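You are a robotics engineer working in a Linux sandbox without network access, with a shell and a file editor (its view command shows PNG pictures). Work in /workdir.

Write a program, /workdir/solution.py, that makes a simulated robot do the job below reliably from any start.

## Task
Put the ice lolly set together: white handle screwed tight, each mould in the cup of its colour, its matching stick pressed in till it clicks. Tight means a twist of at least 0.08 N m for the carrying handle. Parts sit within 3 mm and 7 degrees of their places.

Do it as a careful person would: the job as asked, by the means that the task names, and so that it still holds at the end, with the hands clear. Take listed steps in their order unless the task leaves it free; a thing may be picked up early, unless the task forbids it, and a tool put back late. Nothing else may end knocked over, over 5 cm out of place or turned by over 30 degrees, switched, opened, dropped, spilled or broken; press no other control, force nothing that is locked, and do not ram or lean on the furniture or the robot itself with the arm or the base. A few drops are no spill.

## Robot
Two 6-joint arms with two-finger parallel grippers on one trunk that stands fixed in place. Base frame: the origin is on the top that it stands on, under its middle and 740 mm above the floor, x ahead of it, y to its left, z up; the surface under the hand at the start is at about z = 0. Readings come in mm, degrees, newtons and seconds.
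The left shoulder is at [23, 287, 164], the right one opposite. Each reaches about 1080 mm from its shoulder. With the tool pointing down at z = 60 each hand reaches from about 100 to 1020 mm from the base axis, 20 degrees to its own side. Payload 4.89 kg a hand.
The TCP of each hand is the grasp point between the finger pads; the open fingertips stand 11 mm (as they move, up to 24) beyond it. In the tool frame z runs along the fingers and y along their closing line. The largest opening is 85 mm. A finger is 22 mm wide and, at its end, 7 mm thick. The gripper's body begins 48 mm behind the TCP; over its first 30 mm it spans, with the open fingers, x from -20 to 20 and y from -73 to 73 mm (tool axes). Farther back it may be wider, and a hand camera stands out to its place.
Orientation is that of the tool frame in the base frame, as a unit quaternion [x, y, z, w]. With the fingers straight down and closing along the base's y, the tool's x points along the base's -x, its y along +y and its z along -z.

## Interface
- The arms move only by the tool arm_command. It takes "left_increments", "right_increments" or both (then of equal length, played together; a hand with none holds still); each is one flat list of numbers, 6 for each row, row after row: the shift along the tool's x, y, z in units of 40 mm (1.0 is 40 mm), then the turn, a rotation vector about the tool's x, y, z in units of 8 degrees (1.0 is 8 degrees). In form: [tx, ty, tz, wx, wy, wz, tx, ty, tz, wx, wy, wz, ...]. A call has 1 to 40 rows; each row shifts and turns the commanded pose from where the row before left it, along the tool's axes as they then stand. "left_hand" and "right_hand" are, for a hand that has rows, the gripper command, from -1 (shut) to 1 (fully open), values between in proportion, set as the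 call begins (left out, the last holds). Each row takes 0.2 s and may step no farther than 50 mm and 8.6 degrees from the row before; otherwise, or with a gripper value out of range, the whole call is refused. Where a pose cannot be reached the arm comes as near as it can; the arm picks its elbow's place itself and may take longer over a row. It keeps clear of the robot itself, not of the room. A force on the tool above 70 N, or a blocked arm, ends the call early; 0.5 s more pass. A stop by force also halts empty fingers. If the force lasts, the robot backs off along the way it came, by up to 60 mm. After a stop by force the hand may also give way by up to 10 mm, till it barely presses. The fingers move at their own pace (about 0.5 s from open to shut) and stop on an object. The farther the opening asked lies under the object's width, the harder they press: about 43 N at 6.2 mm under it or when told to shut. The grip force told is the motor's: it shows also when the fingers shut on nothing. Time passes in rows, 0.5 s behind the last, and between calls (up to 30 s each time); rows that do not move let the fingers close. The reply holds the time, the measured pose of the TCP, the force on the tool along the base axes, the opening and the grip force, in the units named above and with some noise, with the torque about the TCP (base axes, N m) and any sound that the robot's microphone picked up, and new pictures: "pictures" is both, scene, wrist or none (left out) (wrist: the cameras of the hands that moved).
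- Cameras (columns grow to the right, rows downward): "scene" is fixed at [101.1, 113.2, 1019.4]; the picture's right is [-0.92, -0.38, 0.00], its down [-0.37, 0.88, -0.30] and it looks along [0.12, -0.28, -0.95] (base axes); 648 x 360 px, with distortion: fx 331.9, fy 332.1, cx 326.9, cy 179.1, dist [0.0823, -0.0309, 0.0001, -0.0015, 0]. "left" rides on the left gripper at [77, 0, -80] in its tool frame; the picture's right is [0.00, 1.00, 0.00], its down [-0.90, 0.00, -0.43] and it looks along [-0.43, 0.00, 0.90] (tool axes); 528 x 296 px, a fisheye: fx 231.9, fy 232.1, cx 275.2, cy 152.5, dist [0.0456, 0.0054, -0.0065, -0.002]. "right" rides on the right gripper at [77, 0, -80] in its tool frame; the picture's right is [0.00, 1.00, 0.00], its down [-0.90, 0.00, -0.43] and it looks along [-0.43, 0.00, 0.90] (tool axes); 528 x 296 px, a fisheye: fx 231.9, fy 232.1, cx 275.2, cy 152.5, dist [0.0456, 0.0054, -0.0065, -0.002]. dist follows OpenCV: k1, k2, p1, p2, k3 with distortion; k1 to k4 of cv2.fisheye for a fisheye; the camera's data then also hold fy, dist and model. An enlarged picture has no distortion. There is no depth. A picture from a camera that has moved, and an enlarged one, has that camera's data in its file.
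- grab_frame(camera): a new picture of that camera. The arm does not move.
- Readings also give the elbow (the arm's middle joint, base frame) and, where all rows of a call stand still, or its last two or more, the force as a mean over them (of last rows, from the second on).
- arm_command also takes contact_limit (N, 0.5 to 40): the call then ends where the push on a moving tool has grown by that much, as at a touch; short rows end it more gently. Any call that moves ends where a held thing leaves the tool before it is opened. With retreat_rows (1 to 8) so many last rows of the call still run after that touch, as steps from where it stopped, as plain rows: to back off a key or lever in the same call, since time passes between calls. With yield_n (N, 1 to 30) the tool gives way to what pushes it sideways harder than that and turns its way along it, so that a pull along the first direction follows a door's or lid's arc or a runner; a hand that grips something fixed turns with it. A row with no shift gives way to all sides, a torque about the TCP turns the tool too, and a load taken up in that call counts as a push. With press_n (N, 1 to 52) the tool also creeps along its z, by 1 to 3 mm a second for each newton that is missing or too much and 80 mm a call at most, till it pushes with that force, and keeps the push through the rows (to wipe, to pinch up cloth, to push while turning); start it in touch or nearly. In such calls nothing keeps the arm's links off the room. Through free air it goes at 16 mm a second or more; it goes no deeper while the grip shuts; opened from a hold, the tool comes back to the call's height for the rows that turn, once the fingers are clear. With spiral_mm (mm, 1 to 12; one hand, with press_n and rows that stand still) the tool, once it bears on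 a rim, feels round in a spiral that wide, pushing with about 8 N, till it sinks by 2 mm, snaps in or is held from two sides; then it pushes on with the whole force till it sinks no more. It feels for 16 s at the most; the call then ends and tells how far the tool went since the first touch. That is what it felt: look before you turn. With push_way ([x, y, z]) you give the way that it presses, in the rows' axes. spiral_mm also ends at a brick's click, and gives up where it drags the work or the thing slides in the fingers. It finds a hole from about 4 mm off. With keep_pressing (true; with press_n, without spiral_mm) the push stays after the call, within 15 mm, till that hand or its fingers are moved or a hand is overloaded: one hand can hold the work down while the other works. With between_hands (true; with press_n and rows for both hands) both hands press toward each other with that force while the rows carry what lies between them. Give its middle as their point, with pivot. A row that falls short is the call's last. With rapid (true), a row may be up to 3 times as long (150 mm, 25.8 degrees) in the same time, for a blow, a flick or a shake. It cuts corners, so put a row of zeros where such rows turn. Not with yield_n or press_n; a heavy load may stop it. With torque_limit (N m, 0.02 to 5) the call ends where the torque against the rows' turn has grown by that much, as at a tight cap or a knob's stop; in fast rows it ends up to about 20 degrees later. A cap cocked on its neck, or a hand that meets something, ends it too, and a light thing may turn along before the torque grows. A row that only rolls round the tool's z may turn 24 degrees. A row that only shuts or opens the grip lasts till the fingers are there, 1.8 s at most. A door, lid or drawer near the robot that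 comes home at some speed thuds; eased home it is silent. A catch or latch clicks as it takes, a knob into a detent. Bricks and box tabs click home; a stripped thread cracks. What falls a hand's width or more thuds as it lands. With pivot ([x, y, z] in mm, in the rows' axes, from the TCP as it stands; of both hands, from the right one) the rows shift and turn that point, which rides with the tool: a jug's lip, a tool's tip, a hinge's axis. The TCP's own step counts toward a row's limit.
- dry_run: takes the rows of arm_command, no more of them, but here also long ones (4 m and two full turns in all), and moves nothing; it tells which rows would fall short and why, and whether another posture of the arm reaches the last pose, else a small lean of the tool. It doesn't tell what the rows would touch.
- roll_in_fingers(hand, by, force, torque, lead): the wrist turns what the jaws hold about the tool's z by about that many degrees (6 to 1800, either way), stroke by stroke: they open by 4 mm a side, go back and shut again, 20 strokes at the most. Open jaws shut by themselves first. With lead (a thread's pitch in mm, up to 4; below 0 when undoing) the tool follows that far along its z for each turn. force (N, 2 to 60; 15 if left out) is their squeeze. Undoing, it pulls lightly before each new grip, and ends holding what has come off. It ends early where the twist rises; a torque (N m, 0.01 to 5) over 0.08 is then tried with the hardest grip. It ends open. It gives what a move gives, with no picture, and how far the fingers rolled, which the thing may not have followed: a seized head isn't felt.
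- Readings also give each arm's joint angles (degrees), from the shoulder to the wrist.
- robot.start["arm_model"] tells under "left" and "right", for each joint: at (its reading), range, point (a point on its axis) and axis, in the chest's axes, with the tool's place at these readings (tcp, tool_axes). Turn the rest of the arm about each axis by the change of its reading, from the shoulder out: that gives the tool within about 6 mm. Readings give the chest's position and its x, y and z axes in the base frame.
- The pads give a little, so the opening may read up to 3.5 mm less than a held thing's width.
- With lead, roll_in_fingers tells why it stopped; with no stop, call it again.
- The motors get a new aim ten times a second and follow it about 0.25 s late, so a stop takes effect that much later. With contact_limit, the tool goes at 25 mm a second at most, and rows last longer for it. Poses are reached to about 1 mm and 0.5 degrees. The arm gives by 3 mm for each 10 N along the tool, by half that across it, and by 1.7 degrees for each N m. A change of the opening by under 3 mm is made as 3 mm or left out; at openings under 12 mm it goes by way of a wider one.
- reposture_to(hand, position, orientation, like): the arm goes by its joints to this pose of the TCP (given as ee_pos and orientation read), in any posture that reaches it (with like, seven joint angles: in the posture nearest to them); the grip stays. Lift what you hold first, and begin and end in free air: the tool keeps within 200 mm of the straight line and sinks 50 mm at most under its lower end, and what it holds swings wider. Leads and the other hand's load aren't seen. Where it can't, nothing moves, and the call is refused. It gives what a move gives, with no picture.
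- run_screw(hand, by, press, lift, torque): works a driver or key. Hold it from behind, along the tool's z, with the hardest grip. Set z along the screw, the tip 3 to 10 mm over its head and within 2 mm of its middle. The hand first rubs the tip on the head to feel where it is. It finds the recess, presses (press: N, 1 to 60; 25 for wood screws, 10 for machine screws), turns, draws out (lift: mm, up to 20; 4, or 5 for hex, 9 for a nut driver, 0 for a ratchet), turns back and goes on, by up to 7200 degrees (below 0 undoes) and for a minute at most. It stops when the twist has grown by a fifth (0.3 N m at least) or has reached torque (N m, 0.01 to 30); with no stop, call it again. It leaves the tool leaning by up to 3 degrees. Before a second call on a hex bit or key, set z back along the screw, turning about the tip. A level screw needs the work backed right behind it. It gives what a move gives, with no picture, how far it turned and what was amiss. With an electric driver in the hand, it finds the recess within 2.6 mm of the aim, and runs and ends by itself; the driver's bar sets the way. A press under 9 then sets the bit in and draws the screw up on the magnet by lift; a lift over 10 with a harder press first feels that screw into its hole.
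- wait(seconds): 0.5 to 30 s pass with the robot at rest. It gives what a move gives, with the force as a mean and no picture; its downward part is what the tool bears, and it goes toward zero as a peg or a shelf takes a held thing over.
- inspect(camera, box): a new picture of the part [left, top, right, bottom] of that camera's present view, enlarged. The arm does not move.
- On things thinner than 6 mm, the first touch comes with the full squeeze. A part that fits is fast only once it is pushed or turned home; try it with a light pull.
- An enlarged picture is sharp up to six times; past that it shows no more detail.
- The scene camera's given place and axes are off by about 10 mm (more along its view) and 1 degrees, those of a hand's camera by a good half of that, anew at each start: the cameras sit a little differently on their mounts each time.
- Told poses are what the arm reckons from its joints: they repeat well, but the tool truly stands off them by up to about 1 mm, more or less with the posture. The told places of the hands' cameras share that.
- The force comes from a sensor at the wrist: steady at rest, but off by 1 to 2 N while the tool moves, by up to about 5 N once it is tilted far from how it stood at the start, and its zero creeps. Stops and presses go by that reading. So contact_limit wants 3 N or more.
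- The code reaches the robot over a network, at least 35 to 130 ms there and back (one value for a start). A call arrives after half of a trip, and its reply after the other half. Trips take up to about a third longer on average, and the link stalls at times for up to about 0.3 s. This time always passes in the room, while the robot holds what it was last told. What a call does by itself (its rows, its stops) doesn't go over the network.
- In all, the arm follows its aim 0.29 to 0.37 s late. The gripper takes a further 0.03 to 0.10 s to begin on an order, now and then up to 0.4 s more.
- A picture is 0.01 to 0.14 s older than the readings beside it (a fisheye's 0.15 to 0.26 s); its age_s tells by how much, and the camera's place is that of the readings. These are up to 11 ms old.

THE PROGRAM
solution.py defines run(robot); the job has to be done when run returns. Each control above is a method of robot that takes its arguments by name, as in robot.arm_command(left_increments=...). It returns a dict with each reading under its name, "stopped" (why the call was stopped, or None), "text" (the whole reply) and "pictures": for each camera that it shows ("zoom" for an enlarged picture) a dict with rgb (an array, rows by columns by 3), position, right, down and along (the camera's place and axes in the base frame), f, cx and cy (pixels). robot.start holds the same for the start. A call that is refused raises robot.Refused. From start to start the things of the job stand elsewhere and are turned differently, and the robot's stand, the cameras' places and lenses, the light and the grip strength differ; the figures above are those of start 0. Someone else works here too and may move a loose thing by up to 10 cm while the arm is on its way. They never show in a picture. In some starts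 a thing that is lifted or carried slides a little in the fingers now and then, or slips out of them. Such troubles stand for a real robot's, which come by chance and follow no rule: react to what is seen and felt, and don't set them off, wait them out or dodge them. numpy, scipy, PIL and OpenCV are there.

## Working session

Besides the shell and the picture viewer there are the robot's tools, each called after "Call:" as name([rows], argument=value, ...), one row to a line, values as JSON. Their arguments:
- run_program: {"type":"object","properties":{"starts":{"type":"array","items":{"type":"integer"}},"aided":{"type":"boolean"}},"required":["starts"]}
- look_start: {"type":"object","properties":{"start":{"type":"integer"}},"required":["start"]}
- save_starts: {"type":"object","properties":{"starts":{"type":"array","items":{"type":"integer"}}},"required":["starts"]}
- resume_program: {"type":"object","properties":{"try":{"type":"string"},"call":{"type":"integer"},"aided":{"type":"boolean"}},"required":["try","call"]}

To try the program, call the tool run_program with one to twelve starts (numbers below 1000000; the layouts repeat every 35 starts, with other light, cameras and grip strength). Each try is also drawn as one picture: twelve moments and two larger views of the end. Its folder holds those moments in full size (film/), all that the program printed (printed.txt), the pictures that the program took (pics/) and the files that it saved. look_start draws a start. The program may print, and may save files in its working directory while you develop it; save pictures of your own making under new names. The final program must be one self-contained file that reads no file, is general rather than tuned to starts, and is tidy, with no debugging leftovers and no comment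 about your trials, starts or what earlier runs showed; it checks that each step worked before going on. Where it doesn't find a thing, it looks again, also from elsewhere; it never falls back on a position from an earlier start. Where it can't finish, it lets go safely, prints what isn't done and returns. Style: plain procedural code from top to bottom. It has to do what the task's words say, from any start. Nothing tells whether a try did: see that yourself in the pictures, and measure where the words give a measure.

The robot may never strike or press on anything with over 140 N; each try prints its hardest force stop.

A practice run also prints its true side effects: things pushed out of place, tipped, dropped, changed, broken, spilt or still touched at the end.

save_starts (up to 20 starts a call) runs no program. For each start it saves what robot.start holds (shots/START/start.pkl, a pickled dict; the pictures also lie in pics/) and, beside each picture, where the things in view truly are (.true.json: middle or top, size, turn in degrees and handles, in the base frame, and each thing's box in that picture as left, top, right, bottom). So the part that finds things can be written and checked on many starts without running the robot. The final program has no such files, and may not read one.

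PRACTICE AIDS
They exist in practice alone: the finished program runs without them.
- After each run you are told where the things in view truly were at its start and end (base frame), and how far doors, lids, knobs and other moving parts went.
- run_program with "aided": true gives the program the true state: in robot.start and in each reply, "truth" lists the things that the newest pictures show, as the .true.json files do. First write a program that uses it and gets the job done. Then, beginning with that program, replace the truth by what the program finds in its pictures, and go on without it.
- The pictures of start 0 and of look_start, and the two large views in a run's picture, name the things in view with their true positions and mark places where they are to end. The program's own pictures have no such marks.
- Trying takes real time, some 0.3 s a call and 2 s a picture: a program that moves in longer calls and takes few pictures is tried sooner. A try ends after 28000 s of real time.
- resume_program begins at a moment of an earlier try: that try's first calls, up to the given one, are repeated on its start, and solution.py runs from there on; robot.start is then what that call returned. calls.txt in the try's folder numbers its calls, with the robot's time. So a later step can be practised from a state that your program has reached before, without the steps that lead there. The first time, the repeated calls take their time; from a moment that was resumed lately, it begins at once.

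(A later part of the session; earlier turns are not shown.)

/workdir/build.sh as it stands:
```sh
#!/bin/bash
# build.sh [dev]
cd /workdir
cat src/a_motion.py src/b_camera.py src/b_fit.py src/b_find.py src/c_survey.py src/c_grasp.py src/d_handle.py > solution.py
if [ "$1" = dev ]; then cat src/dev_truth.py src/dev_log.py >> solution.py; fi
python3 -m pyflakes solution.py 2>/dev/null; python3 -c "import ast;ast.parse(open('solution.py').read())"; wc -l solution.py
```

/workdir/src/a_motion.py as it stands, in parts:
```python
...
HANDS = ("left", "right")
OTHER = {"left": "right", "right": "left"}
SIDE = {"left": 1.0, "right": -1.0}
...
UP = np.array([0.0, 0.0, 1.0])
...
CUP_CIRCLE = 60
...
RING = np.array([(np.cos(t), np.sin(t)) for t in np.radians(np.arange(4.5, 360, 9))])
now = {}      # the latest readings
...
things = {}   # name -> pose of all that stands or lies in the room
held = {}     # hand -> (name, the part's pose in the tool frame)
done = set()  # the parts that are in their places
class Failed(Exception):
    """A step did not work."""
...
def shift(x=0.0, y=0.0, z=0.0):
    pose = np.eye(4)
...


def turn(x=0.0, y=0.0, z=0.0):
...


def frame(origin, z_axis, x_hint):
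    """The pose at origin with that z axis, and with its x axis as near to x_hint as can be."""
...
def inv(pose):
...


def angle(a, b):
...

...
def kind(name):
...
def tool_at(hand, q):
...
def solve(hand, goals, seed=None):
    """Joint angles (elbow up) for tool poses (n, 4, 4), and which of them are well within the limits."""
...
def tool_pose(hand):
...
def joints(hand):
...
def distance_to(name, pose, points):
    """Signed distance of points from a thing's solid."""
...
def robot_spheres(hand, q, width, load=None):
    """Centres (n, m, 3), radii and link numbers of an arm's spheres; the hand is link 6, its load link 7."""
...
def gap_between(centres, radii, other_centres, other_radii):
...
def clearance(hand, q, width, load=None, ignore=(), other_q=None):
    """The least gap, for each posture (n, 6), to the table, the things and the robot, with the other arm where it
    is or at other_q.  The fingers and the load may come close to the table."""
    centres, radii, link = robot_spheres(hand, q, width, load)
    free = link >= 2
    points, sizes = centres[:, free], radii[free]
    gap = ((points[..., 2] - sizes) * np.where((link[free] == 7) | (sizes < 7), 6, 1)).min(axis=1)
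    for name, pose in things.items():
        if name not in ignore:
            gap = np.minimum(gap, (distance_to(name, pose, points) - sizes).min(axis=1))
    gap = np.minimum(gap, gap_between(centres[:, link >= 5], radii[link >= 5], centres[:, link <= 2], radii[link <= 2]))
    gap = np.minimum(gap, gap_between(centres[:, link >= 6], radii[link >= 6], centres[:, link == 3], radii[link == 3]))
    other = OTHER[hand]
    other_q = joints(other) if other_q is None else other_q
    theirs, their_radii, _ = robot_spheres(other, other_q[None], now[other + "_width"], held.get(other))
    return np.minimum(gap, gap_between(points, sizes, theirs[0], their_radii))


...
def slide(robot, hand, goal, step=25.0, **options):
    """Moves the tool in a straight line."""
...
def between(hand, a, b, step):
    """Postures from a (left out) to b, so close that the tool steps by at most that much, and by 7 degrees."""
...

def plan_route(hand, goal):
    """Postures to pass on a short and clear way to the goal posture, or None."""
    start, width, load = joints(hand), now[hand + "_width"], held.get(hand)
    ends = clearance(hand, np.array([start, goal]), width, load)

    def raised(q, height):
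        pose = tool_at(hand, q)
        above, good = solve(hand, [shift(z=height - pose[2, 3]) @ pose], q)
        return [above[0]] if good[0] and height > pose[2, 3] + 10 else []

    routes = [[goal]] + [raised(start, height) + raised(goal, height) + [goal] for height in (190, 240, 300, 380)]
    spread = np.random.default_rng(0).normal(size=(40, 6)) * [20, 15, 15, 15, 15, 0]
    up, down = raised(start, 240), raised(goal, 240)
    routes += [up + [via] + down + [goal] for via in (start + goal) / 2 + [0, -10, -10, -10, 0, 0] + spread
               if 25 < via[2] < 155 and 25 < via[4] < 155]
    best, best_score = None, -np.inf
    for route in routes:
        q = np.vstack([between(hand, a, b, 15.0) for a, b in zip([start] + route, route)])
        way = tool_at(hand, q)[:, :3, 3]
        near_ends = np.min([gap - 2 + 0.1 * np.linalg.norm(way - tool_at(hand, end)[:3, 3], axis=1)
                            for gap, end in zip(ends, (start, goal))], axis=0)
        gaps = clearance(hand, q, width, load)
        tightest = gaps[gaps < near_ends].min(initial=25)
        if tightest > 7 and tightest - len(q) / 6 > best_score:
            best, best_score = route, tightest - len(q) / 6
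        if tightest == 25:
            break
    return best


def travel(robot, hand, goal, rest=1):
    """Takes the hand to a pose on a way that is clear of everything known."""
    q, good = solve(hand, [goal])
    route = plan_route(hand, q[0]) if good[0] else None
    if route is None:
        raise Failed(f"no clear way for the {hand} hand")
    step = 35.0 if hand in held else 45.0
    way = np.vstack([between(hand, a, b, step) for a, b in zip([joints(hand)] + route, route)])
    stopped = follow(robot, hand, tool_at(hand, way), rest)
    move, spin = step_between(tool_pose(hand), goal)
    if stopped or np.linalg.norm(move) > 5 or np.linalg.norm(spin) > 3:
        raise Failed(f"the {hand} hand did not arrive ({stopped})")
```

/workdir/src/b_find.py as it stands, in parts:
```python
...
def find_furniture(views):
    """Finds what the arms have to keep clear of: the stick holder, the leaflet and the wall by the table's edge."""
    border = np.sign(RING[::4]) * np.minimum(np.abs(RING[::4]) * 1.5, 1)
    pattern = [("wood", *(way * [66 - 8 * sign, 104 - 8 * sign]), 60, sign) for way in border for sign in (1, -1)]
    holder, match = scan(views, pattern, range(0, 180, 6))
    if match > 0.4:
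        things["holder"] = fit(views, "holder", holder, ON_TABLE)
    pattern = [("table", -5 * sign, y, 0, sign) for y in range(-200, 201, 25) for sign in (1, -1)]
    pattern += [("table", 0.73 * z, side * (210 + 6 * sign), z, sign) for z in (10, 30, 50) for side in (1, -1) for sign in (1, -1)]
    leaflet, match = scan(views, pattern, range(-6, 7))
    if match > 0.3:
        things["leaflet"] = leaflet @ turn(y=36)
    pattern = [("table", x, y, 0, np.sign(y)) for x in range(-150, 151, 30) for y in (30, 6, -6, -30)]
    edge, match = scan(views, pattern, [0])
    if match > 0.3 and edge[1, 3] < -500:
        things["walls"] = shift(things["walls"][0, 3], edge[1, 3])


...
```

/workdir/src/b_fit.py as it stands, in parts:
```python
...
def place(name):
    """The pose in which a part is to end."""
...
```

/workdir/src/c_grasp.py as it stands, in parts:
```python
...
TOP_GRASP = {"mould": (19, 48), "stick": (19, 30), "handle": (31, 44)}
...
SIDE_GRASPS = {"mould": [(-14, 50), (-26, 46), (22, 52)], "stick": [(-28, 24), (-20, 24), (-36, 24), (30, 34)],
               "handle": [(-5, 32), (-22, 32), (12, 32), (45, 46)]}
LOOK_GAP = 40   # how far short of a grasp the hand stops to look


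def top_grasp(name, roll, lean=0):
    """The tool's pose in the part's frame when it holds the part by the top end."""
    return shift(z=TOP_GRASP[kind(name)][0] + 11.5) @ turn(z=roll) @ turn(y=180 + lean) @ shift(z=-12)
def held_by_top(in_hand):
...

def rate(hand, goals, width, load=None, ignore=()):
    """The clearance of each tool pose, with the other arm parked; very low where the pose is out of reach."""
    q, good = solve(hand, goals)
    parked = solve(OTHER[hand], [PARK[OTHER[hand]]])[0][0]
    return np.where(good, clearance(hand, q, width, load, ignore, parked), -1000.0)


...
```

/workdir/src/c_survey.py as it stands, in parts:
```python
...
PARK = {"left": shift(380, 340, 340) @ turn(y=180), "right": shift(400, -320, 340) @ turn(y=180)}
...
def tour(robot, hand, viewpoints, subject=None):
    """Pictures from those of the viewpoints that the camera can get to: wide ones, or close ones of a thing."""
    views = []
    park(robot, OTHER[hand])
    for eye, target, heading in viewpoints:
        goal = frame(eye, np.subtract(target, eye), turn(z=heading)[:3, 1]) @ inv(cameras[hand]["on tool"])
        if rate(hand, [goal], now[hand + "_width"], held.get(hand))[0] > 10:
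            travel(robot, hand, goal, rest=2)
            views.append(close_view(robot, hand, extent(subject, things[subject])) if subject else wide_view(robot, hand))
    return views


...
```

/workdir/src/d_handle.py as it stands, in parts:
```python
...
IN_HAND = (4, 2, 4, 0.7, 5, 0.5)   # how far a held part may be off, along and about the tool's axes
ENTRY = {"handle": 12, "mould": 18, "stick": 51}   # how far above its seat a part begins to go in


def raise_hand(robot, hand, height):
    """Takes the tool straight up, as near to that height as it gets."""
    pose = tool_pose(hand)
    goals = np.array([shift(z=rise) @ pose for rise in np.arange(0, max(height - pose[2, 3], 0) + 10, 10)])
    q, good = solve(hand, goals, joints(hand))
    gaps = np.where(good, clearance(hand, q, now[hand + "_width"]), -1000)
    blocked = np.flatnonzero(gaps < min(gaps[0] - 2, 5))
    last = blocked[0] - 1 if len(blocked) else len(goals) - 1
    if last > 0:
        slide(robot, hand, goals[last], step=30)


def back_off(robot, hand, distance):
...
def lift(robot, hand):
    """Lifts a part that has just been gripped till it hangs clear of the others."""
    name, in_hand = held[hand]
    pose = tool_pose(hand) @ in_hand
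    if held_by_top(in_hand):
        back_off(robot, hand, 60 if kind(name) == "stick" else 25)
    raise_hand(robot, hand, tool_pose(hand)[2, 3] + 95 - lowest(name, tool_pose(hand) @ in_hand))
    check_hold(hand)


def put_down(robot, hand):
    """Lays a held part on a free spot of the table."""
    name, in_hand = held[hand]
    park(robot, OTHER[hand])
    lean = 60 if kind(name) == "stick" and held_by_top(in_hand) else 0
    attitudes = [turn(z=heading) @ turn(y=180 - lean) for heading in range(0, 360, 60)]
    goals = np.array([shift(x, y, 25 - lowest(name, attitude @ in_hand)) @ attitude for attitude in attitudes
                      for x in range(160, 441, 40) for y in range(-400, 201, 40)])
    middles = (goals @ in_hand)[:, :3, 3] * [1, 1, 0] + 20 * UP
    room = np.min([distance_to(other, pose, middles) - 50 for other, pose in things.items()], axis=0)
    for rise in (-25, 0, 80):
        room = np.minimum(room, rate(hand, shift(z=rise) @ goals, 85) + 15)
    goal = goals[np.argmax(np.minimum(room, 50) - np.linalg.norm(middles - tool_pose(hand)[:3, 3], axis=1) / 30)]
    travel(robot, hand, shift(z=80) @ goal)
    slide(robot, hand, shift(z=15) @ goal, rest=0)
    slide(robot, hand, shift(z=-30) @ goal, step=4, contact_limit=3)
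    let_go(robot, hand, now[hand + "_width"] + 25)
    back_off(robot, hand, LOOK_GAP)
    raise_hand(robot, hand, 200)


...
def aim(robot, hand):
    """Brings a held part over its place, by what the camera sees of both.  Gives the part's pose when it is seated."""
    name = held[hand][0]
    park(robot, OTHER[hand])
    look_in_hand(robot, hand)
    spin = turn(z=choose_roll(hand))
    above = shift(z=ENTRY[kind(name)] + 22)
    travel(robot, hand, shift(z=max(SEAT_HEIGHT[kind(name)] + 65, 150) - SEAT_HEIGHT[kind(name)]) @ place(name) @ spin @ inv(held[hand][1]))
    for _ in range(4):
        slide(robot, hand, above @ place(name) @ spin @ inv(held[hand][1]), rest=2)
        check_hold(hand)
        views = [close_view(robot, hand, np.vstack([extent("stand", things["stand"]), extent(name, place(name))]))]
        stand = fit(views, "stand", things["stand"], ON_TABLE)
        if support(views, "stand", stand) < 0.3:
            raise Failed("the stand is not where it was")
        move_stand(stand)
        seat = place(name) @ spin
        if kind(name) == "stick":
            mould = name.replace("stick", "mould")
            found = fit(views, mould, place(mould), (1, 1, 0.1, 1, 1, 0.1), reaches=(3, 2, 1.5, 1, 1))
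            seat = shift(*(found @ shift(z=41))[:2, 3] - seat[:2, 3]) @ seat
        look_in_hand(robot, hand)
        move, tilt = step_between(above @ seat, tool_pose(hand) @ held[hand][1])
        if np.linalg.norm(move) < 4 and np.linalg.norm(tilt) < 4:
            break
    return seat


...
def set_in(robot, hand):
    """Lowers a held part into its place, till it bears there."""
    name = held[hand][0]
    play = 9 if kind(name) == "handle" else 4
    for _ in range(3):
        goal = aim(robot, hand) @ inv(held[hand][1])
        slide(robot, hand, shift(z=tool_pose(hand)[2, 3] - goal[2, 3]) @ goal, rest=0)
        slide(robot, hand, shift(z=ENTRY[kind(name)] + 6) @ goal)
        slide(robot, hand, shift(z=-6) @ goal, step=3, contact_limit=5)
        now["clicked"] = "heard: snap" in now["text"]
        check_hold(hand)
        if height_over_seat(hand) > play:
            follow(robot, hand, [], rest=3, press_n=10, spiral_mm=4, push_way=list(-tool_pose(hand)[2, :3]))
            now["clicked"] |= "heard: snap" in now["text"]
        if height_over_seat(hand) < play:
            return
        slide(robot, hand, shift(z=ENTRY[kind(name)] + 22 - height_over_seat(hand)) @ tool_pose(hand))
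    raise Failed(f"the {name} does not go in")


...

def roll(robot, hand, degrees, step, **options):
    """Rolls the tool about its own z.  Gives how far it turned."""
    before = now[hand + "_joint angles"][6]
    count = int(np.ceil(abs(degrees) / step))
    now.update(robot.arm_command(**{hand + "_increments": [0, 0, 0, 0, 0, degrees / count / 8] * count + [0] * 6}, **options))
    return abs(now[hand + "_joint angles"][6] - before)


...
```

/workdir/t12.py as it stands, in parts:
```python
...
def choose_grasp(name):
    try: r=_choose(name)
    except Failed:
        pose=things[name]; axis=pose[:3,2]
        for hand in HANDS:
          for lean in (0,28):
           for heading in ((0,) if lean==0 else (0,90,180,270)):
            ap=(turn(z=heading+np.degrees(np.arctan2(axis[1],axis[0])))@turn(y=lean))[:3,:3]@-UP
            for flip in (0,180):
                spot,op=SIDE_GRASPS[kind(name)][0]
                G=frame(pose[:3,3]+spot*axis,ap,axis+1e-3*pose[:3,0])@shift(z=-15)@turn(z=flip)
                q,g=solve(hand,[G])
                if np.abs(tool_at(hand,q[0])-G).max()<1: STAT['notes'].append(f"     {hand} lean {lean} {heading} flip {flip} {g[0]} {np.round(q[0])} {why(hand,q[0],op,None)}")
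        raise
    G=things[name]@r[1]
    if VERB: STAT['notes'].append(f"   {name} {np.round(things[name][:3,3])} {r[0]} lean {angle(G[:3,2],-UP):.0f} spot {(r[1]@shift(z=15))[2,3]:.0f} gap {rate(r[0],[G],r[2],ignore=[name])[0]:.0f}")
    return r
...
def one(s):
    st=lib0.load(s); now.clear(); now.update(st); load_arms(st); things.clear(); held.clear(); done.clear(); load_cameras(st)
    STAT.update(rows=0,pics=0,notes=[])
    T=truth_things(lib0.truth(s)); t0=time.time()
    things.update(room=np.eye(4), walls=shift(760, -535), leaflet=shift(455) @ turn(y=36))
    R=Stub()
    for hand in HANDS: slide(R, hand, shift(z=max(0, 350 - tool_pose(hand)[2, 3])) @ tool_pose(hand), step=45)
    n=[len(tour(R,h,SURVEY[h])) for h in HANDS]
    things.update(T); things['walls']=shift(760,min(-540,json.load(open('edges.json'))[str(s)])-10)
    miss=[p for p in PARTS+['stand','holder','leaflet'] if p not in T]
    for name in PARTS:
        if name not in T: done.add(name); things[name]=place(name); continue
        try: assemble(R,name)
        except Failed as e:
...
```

Call:
run_program(starts=[106], aided=true)

```text
start 106: the program ran to its end; ended at 77 s after 34 calls; force stops 0; side effects: none; picture: runs/013_start106/film.png
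truly, at the start (base frame, mm): lolly stand middle [308.0, -11.0, 19.0], turned -89.0 degrees; yellow lolly mould middle [224.0, 141.0, 41.0], turned 49.0 degrees; green lolly mould middle [482.0, 306.0, 41.0], turned 98.0 degrees; orange lolly mould middle [326.0, 298.0, 41.0], turned 159.0 degrees; pink lolly mould middle [317.0, 129.0, 41.0], turned 123.0 degrees; blue lolly mould middle [351.0, 224.0, 41.0], turned -103.0 degrees; purple lolly mould middle [131.0, 200.0, 41.0], turned -159.0 degrees; carrying handle middle [455.0, 180.0, 16.0], turned -121.0 degrees; yellow lolly stick middle [456.0, -9.0, 24.0], turned -101.0 degrees; green lolly stick middle [146.0, -245.0, 24.0], turned 140.0 degrees; orange lolly stick middle [450.0, -207.0, 23.0], turned -132.0 degrees; pink lolly stick middle [137.0, -157.0, 24.0], turned -170.0 degrees; blue lolly stick middle [139.0, -11.0, 23.0], turned -120.0 degrees; purple lolly stick middle [238.0, -164.0, 57.0], turned -90.0 degrees; leaflet middle [617.0, 23.0, 133.0], turned -91.0 degrees; stick holder middle [310.0, -200.0, 31.0], turned -90.0 degrees
truly, at the end (base frame, mm): lolly stand middle [308.0, -11.0, 19.0], turned -89.0 degrees; yellow lolly mould middle [224.0, 141.0, 41.0], turned 49.0 degrees; green lolly mould middle [482.0, 306.0, 41.0], turned 98.0 degrees; orange lolly mould middle [326.0, 298.0, 41.0], turned 159.0 degrees; pink lolly mould middle [317.0, 129.0, 41.0], turned 123.0 degrees; blue lolly mould middle [351.0, 224.0, 41.0], turned -103.0 degrees; purple lolly mould middle [131.0, 200.0, 41.0], turned -159.0 degrees; carrying handle middle [455.0, 180.0, 16.0], turned -121.0 degrees; yellow lolly stick middle [456.0, -9.0, 24.0], turned -101.0 degrees; green lolly stick middle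 [146.0, -245.0, 24.0], turned 140.0 degrees; orange lolly stick middle [450.0, -207.0, 23.0], turned -132.0 degrees; pink lolly stick middle [137.0, -157.0, 24.0], turned -170.0 degrees; blue lolly stick middle [139.0, -11.0, 23.0], turned -120.0 degrees; purple lolly stick middle [238.0, -164.0, 57.0], turned -90.0 degrees; small lemon half middle [350.0, 410.0, 18.0], turned -90.0 degrees; small cone middle [260.0, 460.0, 19.0], turned -90.0 degrees
edge -540.0
stopped in row 5 (right hand): the force on the tool changed by as much as was asked; the commanded pose now lies on the row's line, as far along as the tool got [450.6, -525.5, 329.4] [-1.0, 2.7, -2.3] outermost -548.7450507270661 6 gap 8.745050727066086
```

```bash
cd /workdir && python3 - <<'EOF'
s=open('src/a_motion.py').read()
old=s[s.index("def plan_route(hand, goal):"):s.index("def travel(")]
new='''def raised(hand, q):
    """A posture, and ways to raise the tool from it: straight up, or by stretching the elbow."""
    pose = tool_at(hand, q)
    upright, good = solve(hand, [shift(z=rise) @ pose for rise in (50, 110, 200)], q)
    return [q, *upright[good], *(q + bend * np.array([0, 0, -1, -1, 0, 0]) for bend in (10, 20, 35) if q[2] - bend > 20)]


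def plan_route(hand, goal):
    """Postures to pass on a short and clear way to the goal posture, or None."""
    start, width, load = joints(hand), now[hand + "_width"], held.get(hand)
    ends = np.array([start, goal])
    end_gaps, end_points = clearance(hand, ends, width, load), tool_at(hand, ends)[:, None, :3, 3]
    rated = {}

    def tightest(a, b):
        if (*a, *b) not in rated:
            q = between(hand, a, b, 15.0)
            unavoidable = end_gaps[:, None] - 2 + np.linalg.norm(tool_at(hand, q)[:, :3, 3] - end_points, axis=2) / 10
            gaps = clearance(hand, q, width, load)
            rated[(*a, *b)] = gaps[gaps < unavoidable.min(axis=0)].min(initial=25)
        return rated[(*a, *b)]

    def length(route):
        return np.linalg.norm(np.diff(route, axis=0) * [1, 1, 1, 0.5, 0.5, 0.3], axis=1).sum()

    ups, downs = raised(hand, start), raised(hand, goal)
    vias = (start + goal) / 2 + np.random.default_rng(0).normal([0, -5, -15, -15, 0, 0], [20, 15, 15, 15, 15, 0], (60, 6))
    routes = [[start, up, down, goal] for up in ups for down in downs]
    routes += [[start, ups[i % len(ups)], via, downs[i // 7 % len(downs)], goal] for i, via in enumerate(vias)
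               if 25 < via[2] < 155 and 25 < via[4] < 155]
    best, best_score = None, -np.inf
    for route in sorted(routes, key=length):
        if 25 - length(route) / 8 <= best_score:
            break
        gap = min(tightest(a, b) for a, b in zip(route, route[1:]))
        if gap > 7 and gap - length(route) / 8 > best_score:
            best, best_score = route, gap - length(route) / 8
    return best


'''
s=s.replace(old,new)
s=s.replace('''    way = np.vstack([between(hand, a, b, step) for a, b in zip([joints(hand)] + route, route)])
''','''    way = np.vstack([between(hand, a, b, step) for a, b in zip(route, route[1:]) if a is not b])
''')
s=s.replace('''            gap = np.minimum(gap, (distance_to(name, pose, points) - sizes).min(axis=1))''','''            gap = np.minimum(gap, (distance_to(name, pose, points) - sizes).min(axis=1) * (3 if name == "walls" else 1))''')
s=s.replace("The fingers and the load may come close to the table.","The arm may come closer to the walls, and the fingers and the load to the table.")
open('src/a_motion.py','w').write(s)

s=open('src/b_find.py').read()
s=s.replace('edge[1, 3])\n','edge[1, 3] - 7)\n')
open('src/b_find.py','w').write(s)

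s=open('src/c_grasp.py').read()
old=s[s.index("def rate("):]
new='''def rate(hand, ways, width, load=None, ignore=()):
    """The least clearance on each of several short ways of the tool (steps, ways, 4, 4), with the other arm parked;
    very low where a step is out of reach."""
    parked = solve(OTHER[hand], [PARK[OTHER[hand]]])[0][0]
    q, gap = None, np.inf
    for goals in ways:
        q, good = solve(hand, goals, q)
        gap = np.minimum(gap, np.where(good, clearance(hand, q, width, load, ignore, parked), -1000.0))
    return gap


def approach(goals, backs):
    """The ways that lead along the tool's axis to the goals."""
    return [goals @ shift(z=-back) for back in backs]


def rate_rolls(hand, name, in_hand):
    """For each turn of a held part about its axis: the tool's pose at the part's place, and the clearance there."""
    goals = np.array([place(name) @ turn(z=roll) @ inv(in_hand) for roll in ROLLS])
    ways = [shift(z=rise) @ goals for rise in (0, 25, 50, ENTRY[kind(name)] + HOVER)]
    return goals, rate(hand, ways, TOP_GRASP[kind(name)][1], ignore=[name])


def choose_roll(hand):
    """How to turn a held part about its axis to set it in.  Sticks go parallel, as the leaflet shows, where they can."""
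    name, in_hand = held[hand]
    goals, gap = rate_rolls(hand, name, in_hand)
    if gap.max() < 1.5:
        return None
    outward = goals[:, :2, 0] @ (place(name) - things["stand"])[:2, 3] / CUP_CIRCLE
    score = np.minimum(gap, 10) + 3 * outward + 12 * (ROLLS % 180 == 0) * (kind(name) == "stick")
    score += np.minimum(rate(hand, [shift(z=100) @ goals], 85), 60) / 20
    return ROLLS[np.where(gap < 1.5, -np.inf, score).argmax()]


def near_place(name):
    """Whether a loose part stands in its place already, though perhaps not pressed home."""
    off = things[name][:3, 3] - place(name)[:3, 3]
    return np.hypot(*off[:2]) < 5 and off[2] < 9 and things[name][2, 2] > 0.98


def list_grasps(name):
    """Ways to pick up a part: the tool's pose in the part's frame, the opening, and how awkward it is."""
    pose = things[name]
    axis = pose[:3, 2]
    grasps = []
    if axis[2] > 0.4:
        rolls = range(0, 360, 90 if kind(name) == "stick" else 20)
        leans = (0,) if kind(name) == "handle" else (0, -10, 10, -20, 20)
        grasps += [(top_grasp(name, roll, lean), TOP_GRASP[kind(name)][1], abs(lean) / 2) for roll in rolls for lean in leans]
    if near_place(name):
        return grasps
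    for lean in (0, 14, 28, 42):
        for heading in np.degrees(np.arctan2(axis[1], axis[0])) + np.arange(0, 360, 45 if lean else 360):
            way = (turn(z=heading) @ turn(y=lean))[:3, :3] @ -UP
            for rank, (spot, opening) in enumerate(SIDE_GRASPS[kind(name)]):
                grasp = inv(pose) @ frame(pose[:3, 3] + spot * axis, way, axis + 1e-3 * pose[:3, 0]) @ shift(z=-15)
                blocks_top = spot > 15 or angle(way, -axis) < 70
                cost = 10 + rank + lean / 7 + 20 * abs(way @ np.cross(axis, UP)) + 30 * blocks_top
                grasps += [(grasp @ turn(z=flip), opening, cost) for flip in (0, 180)]
    return grasps


def choose_grasp(name):
    """The hand, the tool's pose in the part's frame, and the opening with which to pick up a part."""
    pose, listed = things[name], list_grasps(name)
    cramped = {hand: 10 - np.clip(rate_rolls(hand, name, inv(top_grasp(name, 0)))[1].max(), -20, 10) for hand in HANDS}
    options = []
    for hand in HANDS:
        far_side = 2 * (SIDE[hand] * (pose[1, 3] - 60) < 0)
        for opening in {way[1] for way in listed}:
            grasps, _, costs = zip(*[way for way in listed if way[1] == opening])
            goals = pose @ np.array(grasps)
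            gaps = rate(hand, approach(goals, (100, LOOK_GAP, 20, 0)), opening, ignore=[name])
            room = np.minimum(rate(hand, approach(goals, [100]), opening), 40)
            for i in np.flatnonzero((gaps > 1) & (rate(hand, [goals], opening) > 0)):
                setter = hand if held_by_top(inv(grasps[i])) else OTHER[hand]
                score = min(gaps[i], 14) + room[i] / 10 - costs[i] - far_side - cramped[setter]
                options.append((score, hand, grasps[i], opening))
    if not options:
        raise Failed(f"no way to take hold of the {name}")
    return max(options, key=lambda option: option[0])[1:]


def choose_meeting(giver):
    """Where to pass a part on: its pose, and the taker's tool pose in the part's frame; None if it can't be done."""
    name, in_hand = held[giver]
    taker, tool, opening = OTHER[giver], inv(in_hand), TOP_GRASP[kind(name)][1]
    square = frame([0, 0, 0], UP, -tool[:3, 2] + 1e-3 * tool[:3, 0])
    slant = angle(tool[:3, 2], -UP) / 2
    spots = np.array([(x, y, z, heading, lean) for x in (260, 340, 420) for y in range(-320, 321, 80)
                      for z in (130, 190, 260) for heading in (-25, 0, 25) for lean in (-10, 5)])
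    poses = np.array([shift(x, y, z) @ turn(z=90 * SIDE[taker] + heading) @ turn(y=slant + lean) @ turn(z=180) @ inv(square)
                      for x, y, z, heading, lean in spots])
    gaps = rate(giver, approach(poses @ tool, (0, 70)), 30, held[giver])
    spots, poses, gaps = spots[gaps > 15], poses[gaps > 15], gaps[gaps > 15]
    if len(spots) == 0:
        return None
    mine, radii, link = robot_spheres(giver, solve(giver, poses @ tool)[0], now[giver + "_width"] + 20)
    below = poses[:, :3, 3] * [1, 1, 0] + 30 * UP
    open_table = np.min([distance_to(other, pose, below) for other, pose in things.items()], axis=0)
    options = []
    for roll in (90, -90):
        grasp = square @ top_grasp(name, roll)
        ways = approach(poses @ grasp, (100, 0))
        gap = np.minimum(gaps, rate(taker, ways, opening, parked=False))
        for goals in ways:
            theirs, their_radii, their_link = robot_spheres(taker, solve(taker, goals)[0], opening)
            gap = np.min([gap, gap_between(mine, radii, theirs, their_radii) + 14,
                          gap_between(mine[:, link < 6], radii[link < 6], theirs, their_radii) - 10,
                          gap_between(mine, radii, theirs[:, their_link < 6], their_radii[their_link < 6]) - 10], axis=0)
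        scores = np.minimum(gap, 35) + np.minimum(open_table, 70) / 3 - spots[:, 2] / 10 - np.abs(spots[:, 3]) / 25
        options += [(score, pose, grasp) for score, pose, room in zip(scores, poses, gap) if room > 15]
    return max(options, key=lambda option: option[0])[1:] if options else None
'''.replace(", parked=False","")
s=s.replace(old,new)
s=s.replace('''LOOK_GAP = 40   # how far short of a grasp the hand stops to look
''','''LOOK_GAP = 40   # how far short of a grasp the hand stops to look
ENTRY = {"handle": 12, "mould": 18, "stick": 51}   # how far above its seat a part begins to go in
HOVER = 22      # how far above that it is aimed
ROLLS = np.arange(0, 360, 15)
''')
open('src/c_grasp.py','w').write(s)

s=open('src/c_survey.py').read()
s=s.replace("rate(hand, [goal], now","rate(hand, [[goal]], now")
open('src/c_survey.py','w').write(s)

s=open('src/d_handle.py').read()
s=s.replace('''ENTRY = {"handle": 12, "mould": 18, "stick": 51}   # how far above its seat a part begins to go in
''','')
s=s.replace('''    for rise in (-25, 0, 80):
        room = np.minimum(room, rate(hand, shift(z=rise) @ goals, 85) + 15)
''','''    room = np.minimum(room, rate(hand, [shift(z=rise) @ goals for rise in (80, 0, -25)], 85) + 15)
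''')
s=s.replace('''    spin = turn(z=choose_roll(hand))
    above = shift(z=ENTRY[kind(name)] + 22)
''','''    roll = choose_roll(hand)
    if roll is None:
        put_down(robot, hand)
        raise Failed(f"the {hand} hand has no room to set the {name} in")
    spin, above = turn(z=roll), shift(z=ENTRY[kind(name)] + HOVER)
''')
s=s.replace("ENTRY[kind(name)] + 22 - height","ENTRY[kind(name)] + HOVER - height")
s=s.replace('''    pose = tool_pose(hand) @ in_hand
    if held_by_top(in_hand):
        back_off(robot, hand, 60 if kind(name) == "stick" else 25)
''','''    if held_by_top(in_hand):
        way_out = tool_pose(hand)[:3, :3] @ in_hand[:3, 2] * (60 if kind(name) == "stick" else 25)
        slide(robot, hand, shift(*way_out) @ tool_pose(hand), rest=0)
''')
s=s.replace("def roll(robot, hand, degrees","def twist(robot, hand, degrees").replace("        roll(robot","        twist(robot")
open('src/d_handle.py','w').write(s)
s=open('t12.py').read()
s=s.replace("rate(r[0],[G],","rate(r[0],[[G]],").replace("[str(s)])-10)","[str(s)])-7)")
open('t12.py','w').write(s)
EOF
grep -n "twist(robot" src/d_handle.py; OMP_NUM_THREADS=1 OPENBLAS_NUM_THREADS=1 timeout 570 python3 t12.py 2 6 8 10 12 13 14 15 16 19 20 21 25 27 29 30 33 > t12.out; cut -c1-260 t12.out
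```

```text
237:def twist(robot, hand, degrees, step, **options):
255:        twist(robot, hand, -170 - sense * now[hand + "_joint angles"][6], 24)
258:        twist(robot, hand, 330, 20, press_n=8, torque_limit=0.15)
265:            twist(robot, hand, 45, 1.5, press_n=20, torque_limit=0.25)
2 views [4, 4] missing [] sim 555 pics 78 cpu 23
6 views [4, 4] missing ['holder'] sim 548 pics 75 cpu 22
8 views [4, 4] missing [] sim 579 pics 78 cpu 22
10 views [4, 4] missing [] sim 586 pics 81 cpu 22
12 views [4, 4] missing ['holder'] sim 556 pics 78 cpu 21
13 views [4, 4] missing ['yellow mould'] sim 587 pics 77 cpu 24
14 views [4, 4] missing [] sim 578 pics 81 cpu 23
15 views [4, 4] missing [] sim 548 pics 78 cpu 22
16 views [4, 4] missing [] sim 557 pics 75 cpu 22
19 views [4, 4] missing [] sim 510 pics 70 cpu 22
      route right [ 41. -14. 144. 102.  89.   2.] [ 100. -201.   66.] [('holder', 2.0, 7), ('walls', 2.3, 2)] -> [ 47.  25. 109. 162.  66. -38.] [340. 211. 123.] [('self3', 43.3, 0), ('blue mould', 45.4, 6)]
         direct [-6, -10, -8, -7, -1, -7, -2, 10, 22, 22, 16, 15, 12, 4, -4, -16, -15, -11, -9, -10, -6, 2, 15, 18, 19, 20, 17, 18, 22, 28, 37, 43, 43] [('yellow stick', -16.3, 6), ('purple mould', -0.1, 7)]
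    FAIL orange stick [ 115. -189.   24.] no clear way for the right hand ['one', 'assemble', 'hand_over', 'travel']
20 views [4, 4] missing ['holder'] sim 601 pics 81 cpu 25
21 views [4, 4] missing ['holder'] sim 595 pics 81 cpu 25
25 views [4, 4] missing [] sim 543 pics 78 cpu 23
27 views [4, 4] missing ['blue mould'] sim 538 pics 74 cpu 23
29 views [4, 4] missing [] sim 542 pics 78 cpu 23
30 views [4, 4] missing [] sim 588 pics 81 cpu 25
33 views [4, 4] missing [] sim 567 pics 78 cpu 27
```

```bash
cd /workdir && python3 - <<'EOF'
s=open('src/a_motion.py').read()
s=s.replace('''    """A posture, and ways to raise the tool from it: straight up, or by stretching the elbow."""
    pose = tool_at(hand, q)
    upright, good = solve(hand, [shift(z=rise) @ pose for rise in (50, 110, 200)], q)
    return [q, *upright[good], *(q + bend * np.array([0, 0, -1, -1, 0, 0]) for bend in (10, 20, 35) if q[2] - bend > 20)]''',
'''    """A posture, and ways to raise the tool from it: straight up, aslant, or by stretching the elbow."""
    moves = [shift(z=rise) for rise in (50, 110, 200)] + [shift(*60 * way, 110) for way in RING[::10]]
    higher, good = solve(hand, np.array(moves) @ tool_at(hand, q), q)
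    return [q, *higher[good], *(q - bend * np.array([0, 0, 1, 1, 0, 0]) for bend in (10, 20, 35) if q[2] - bend > 20)]''')
s=s.replace('''        gap = min(tightest(a, b) for a, b in zip(route, route[1:]))
        if gap > 7 and gap - length(route) / 8 > best_score:
            best, best_score = route, gap - length(route) / 8
''','''        needed = max(7, best_score + length(route) / 8)
        legs = list(zip(route, route[1:]))
        if all(tightest(*leg) > needed for leg in legs[-1:] + legs):
            best, best_score = route, min(tightest(*leg) for leg in legs) - length(route) / 8
''')
open('src/a_motion.py','w').write(s)
s=open('src/d_handle.py').read()
s=s.replace("gaps < min(gaps[0] - 2, 5)","gaps < min(gaps[0] - 2, 1)")
open('src/d_handle.py','w').write(s)
EOF
OMP_NUM_THREADS=1 OPENBLAS_NUM_THREADS=1 timeout 570 python3 t12.py > t12.out; cut -c1-260 t12.out | awk '/^[0-9]/{printf "%s:%s/%s ", $1, $(NF-4), $NF; next} {print "\n" $0}'
```

```text
0:612/35 1:584/29 2:555/34 3:600/31 5:612/32 6:550/29 7:573/30 8:580/28 9:603/31 10:587/29 11:582/30 12:557/27 13:585/29 14:578/29 15:549/28 16:559/27 17:584/28 18:581/28 19:511/23 
      route right [ 41. -14. 144. 102.  89.   2.] [ 100. -201.   66.] [('holder', 2.0, 7), ('walls', 2.3, 2)] -> [ 47.  25. 109. 162.  66. -38.] [340. 211. 123.] [('self3', 43.3, 0), ('blue mould', 45.4, 6)]

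         direct [-6, -10, -8, -7, -1, -7, -2, 10, 22, 22, 16, 15, 12, 4, -4, -16, -15, -11, -9, -10, -6, 2, 15, 18, 19, 20, 17, 18, 22, 28, 37, 43, 43] [('yellow stick', -16.3, 6), ('purple mould', -0.1, 7)]

    FAIL orange stick [ 115. -189.   24.] no clear way for the right hand ['one', 'assemble', 'hand_over', 'travel']
20:601/26 21:595/23 22:555/22 23:561/20 24:575/23 25:544/21 26:460/17 27:540/21 28:600/22 29:540/20 30:588/22 31:430/16 32:577/23 33:566/23 34:490/18 39:568/21 
```

```bash
cd /workdir && python3 - <<'EOF'
s=open('src/a_motion.py').read()
old=s[s.index("    def tightest(a, b):"):s.index("    def length(route):")]
new='''    def ease(a, b):
        """The least gap on a leg, up to 25, leaving out what the route's ends make unavoidable; narrow gaps weigh more."""
        if (*a, *b) not in rated:
            q = between(hand, a, b, 15.0)
            unavoidable = end_gaps[:, None] - 2 + np.linalg.norm(tool_at(hand, q)[:, :3, 3] - end_points, axis=2) / 10
            gaps = clearance(hand, q, width, load)
            gap = gaps[gaps < unavoidable.min(axis=0)].min(initial=25)
            rated[(*a, *b)] = min(gap, 4 * gap - 24)
        return rated[(*a, *b)]

'''
s=s.replace(old,new).replace("tightest(*leg)","ease(*leg)").replace("needed = max(7, ","needed = max(-30, ")
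open('src/a_motion.py','w').write(s)
EOF
OMP_NUM_THREADS=1 OPENBLAS_NUM_THREADS=1 VERB=1 timeout 570 python3 t12.py 19 0 | cut -c1-260; ./build.sh dev
```

```text
19 views [4, 4] missing [] sim 511 pics 70 cpu 20
       white handle [326. 293.  16.] left lean 0 spot -5 gap 19
       yellow mould [398. 249.  41.] left lean 0 spot 28 gap 40
       green mould [ 14. 185.  41.] left lean 0 spot 28 gap 43
       orange mould [162. 204.  41.] left lean 0 spot 28 gap 35
       pink mould [160. 104.  41.] left lean 0 spot 28 gap 43
       blue mould [375. 166.  41.] left lean 0 spot 28 gap 43
       purple mould [236. 208.  41.] left lean 0 spot 28 gap 43
       yellow stick [ 332. -164.   57.] right lean 0 spot 28 gap 14
       green stick [ 433. -236.   24.] right lean 0 spot -28 gap 24
       orange stick [ 115. -189.   24.] right lean 28 spot -28 gap 9
      route right [ 41. -14. 144. 102.  89.   2.] [ 100. -201.   66.] [('holder', 2.0, 7), ('walls', 2.3, 2)] -> [ 47.  25. 109. 162.  66. -38.] [340. 211. 123.] [('self3', 43.3, 0), ('blue mould', 45.4, 6)]
         direct [-6, -10, -8, -7, -1, -7, -2, 10, 22, 22, 16, 15, 12, 4, -4, -16, -15, -11, -9, -10, -6, 2, 15, 18, 19, 20, 17, 18, 22, 28, 37, 43, 43] [('yellow stick', -16.3, 6), ('purple mould', -0.1, 7)]
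    FAIL orange stick [ 115. -189.   24.] no clear way for the right hand ['one', 'assemble', 'hand_over', 'travel']
       pink stick [ 332. -236.   57.] right lean 0 spot 28 gap 14
       blue stick [ 225. -350.   23.] right lean 0 spot -36 gap 16
       purple stick [138. -55.  23.] right lean 14 spot -28 gap 23
0 views [4, 4] missing [] sim 612 pics 81 cpu 25
       white handle [440.  30.  16.] right lean 0 spot -5 gap 22
       yellow mould [343.  61.  41.] left lean 0 spot 28 gap 43
       green mould [ 125. -188.   41.] right lean 0 spot 28 gap 35
       orange mould [303. 170.  41.] left lean 0 spot 28 gap 43
       pink mould [148. 122.  41.] left lean 0 spot 28 gap 43
       blue mould [140. -70.  41.] right lean 0 spot 28 gap 43
       purple mould [484. 144.  41.] left lean 0 spot 28 gap 34
       yellow stick [ 474. -272.   24.] right lean 0 spot -28 gap 16
       green stick [ 147. -256.   24.] right lean 0 spot -28 gap 12
       orange stick [ 399. -465.   24.] right lean 0 spot -28 gap 43
       pink stick [ 246. -461.   24.] right lean 14 spot -36 gap 14
       blue stick [ 466. -128.   24.] right lean 0 spot -28 gap 35
       purple stick [ 486. -368.   24.] right lean 0 spot -28 gap 25
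1388 solution.py
```

Call:
run_program(starts=[106], aided=true)

```text
start 106: the program ran to its end; ended at 2716 s after 1366 calls; force stops 0; side effects: none; picture: runs/014_start106/film.png
truly, at the start (base frame, mm): lolly stand middle [308.0, -11.0, 19.0], turned -89.0 degrees; yellow lolly mould middle [224.0, 141.0, 41.0], turned 49.0 degrees; green lolly mould middle [482.0, 306.0, 41.0], turned 98.0 degrees; orange lolly mould middle [326.0, 298.0, 41.0], turned 159.0 degrees; pink lolly mould middle [317.0, 129.0, 41.0], turned 123.0 degrees; blue lolly mould middle [351.0, 224.0, 41.0], turned -103.0 degrees; purple lolly mould middle [131.0, 200.0, 41.0], turned -159.0 degrees; carrying handle middle [455.0, 180.0, 16.0], turned -121.0 degrees; yellow lolly stick middle [456.0, -9.0, 24.0], turned -101.0 degrees; green lolly stick middle [146.0, -245.0, 24.0], turned 140.0 degrees; orange lolly stick middle [450.0, -207.0, 23.0], turned -132.0 degrees; pink lolly stick middle [137.0, -157.0, 24.0], turned -170.0 degrees; blue lolly stick middle [139.0, -11.0, 23.0], turned -120.0 degrees; purple lolly stick middle [238.0, -164.0, 57.0], turned -90.0 degrees; leaflet middle [617.0, 23.0, 133.0], turned -91.0 degrees; stick holder middle [310.0, -200.0, 31.0], turned -90.0 degrees
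truly, at the end (base frame, mm): lolly stand middle [316.0, -2.0, 19.0], turned 52.0 degrees; yellow lolly mould middle [353.0, 46.0, 49.0], turned -84.0 degrees; green lolly mould middle [294.0, 55.0, 49.0], turned -25.0 degrees; orange lolly mould middle [256.0, 6.0, 49.0], turned 163.0 degrees; pink lolly mould middle [279.0, -48.0, 49.0], turned -159.0 degrees; blue lolly mould middle [338.0, -58.0, 49.0], turned 40.0 degrees; purple lolly mould middle [376.0, -10.0, 49.0], turned 55.0 degrees; carrying handle middle [316.0, -2.0, 86.0], turned 112.0 degrees; yellow lolly stick middle [353.0, 46.0, 85.0], turned -129.0 degrees; green lolly stick middle [146.0, -245.0, 24.0], turned 140.0 degrees; orange lolly stick middle [256.0, 6.0, 85.0], turned -128.0 degrees; pink lolly stick middle [279.0, -48.0, 85.0], turned 57.0 degrees; blue lolly stick middle [338.0, -58.0, 85.0], turned 52.0 degrees; purple lolly stick middle [376.0, -10.0, 85.0], turned -129.0 degrees; stick holder middle [309.0, -200.0, 31.0], turned -90.0 degrees; small lemon half middle [350.0, 410.0, 18.0], turned -90.0 degrees
white handle: the white handle is not fast yet
white handle: the white handle is not fast yet
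white handle: the white handle is not fast yet
white handle: the white handle is not fast yet
white handle: the white handle is not fast yet
white handle: the white handle is not fast yet
green stick: no way to take hold of the green stick
green stick: no way to take hold of the green stick
green stick: no way to take hold of the green stick
green stick: no way to take hold of the green stick
green stick: no way to take hold of the green stick
green stick: no way to take hold of the green stick
orange stick: the left hand did not get the orange stick
orange stick: the orange stick has to be taken anew
pink stick: the right hand did not get the pink stick
pink stick: the pink stick has to be taken anew
pink stick: the pink stick is not fast yet
pink stick: the pink stick is not fast yet
pink stick: the pink stick is not fast yet
pink stick: the pink stick is not fast yet
Not done: white handle, green stick, pink stick
calls 1366 t 2715.9 real 4826
```

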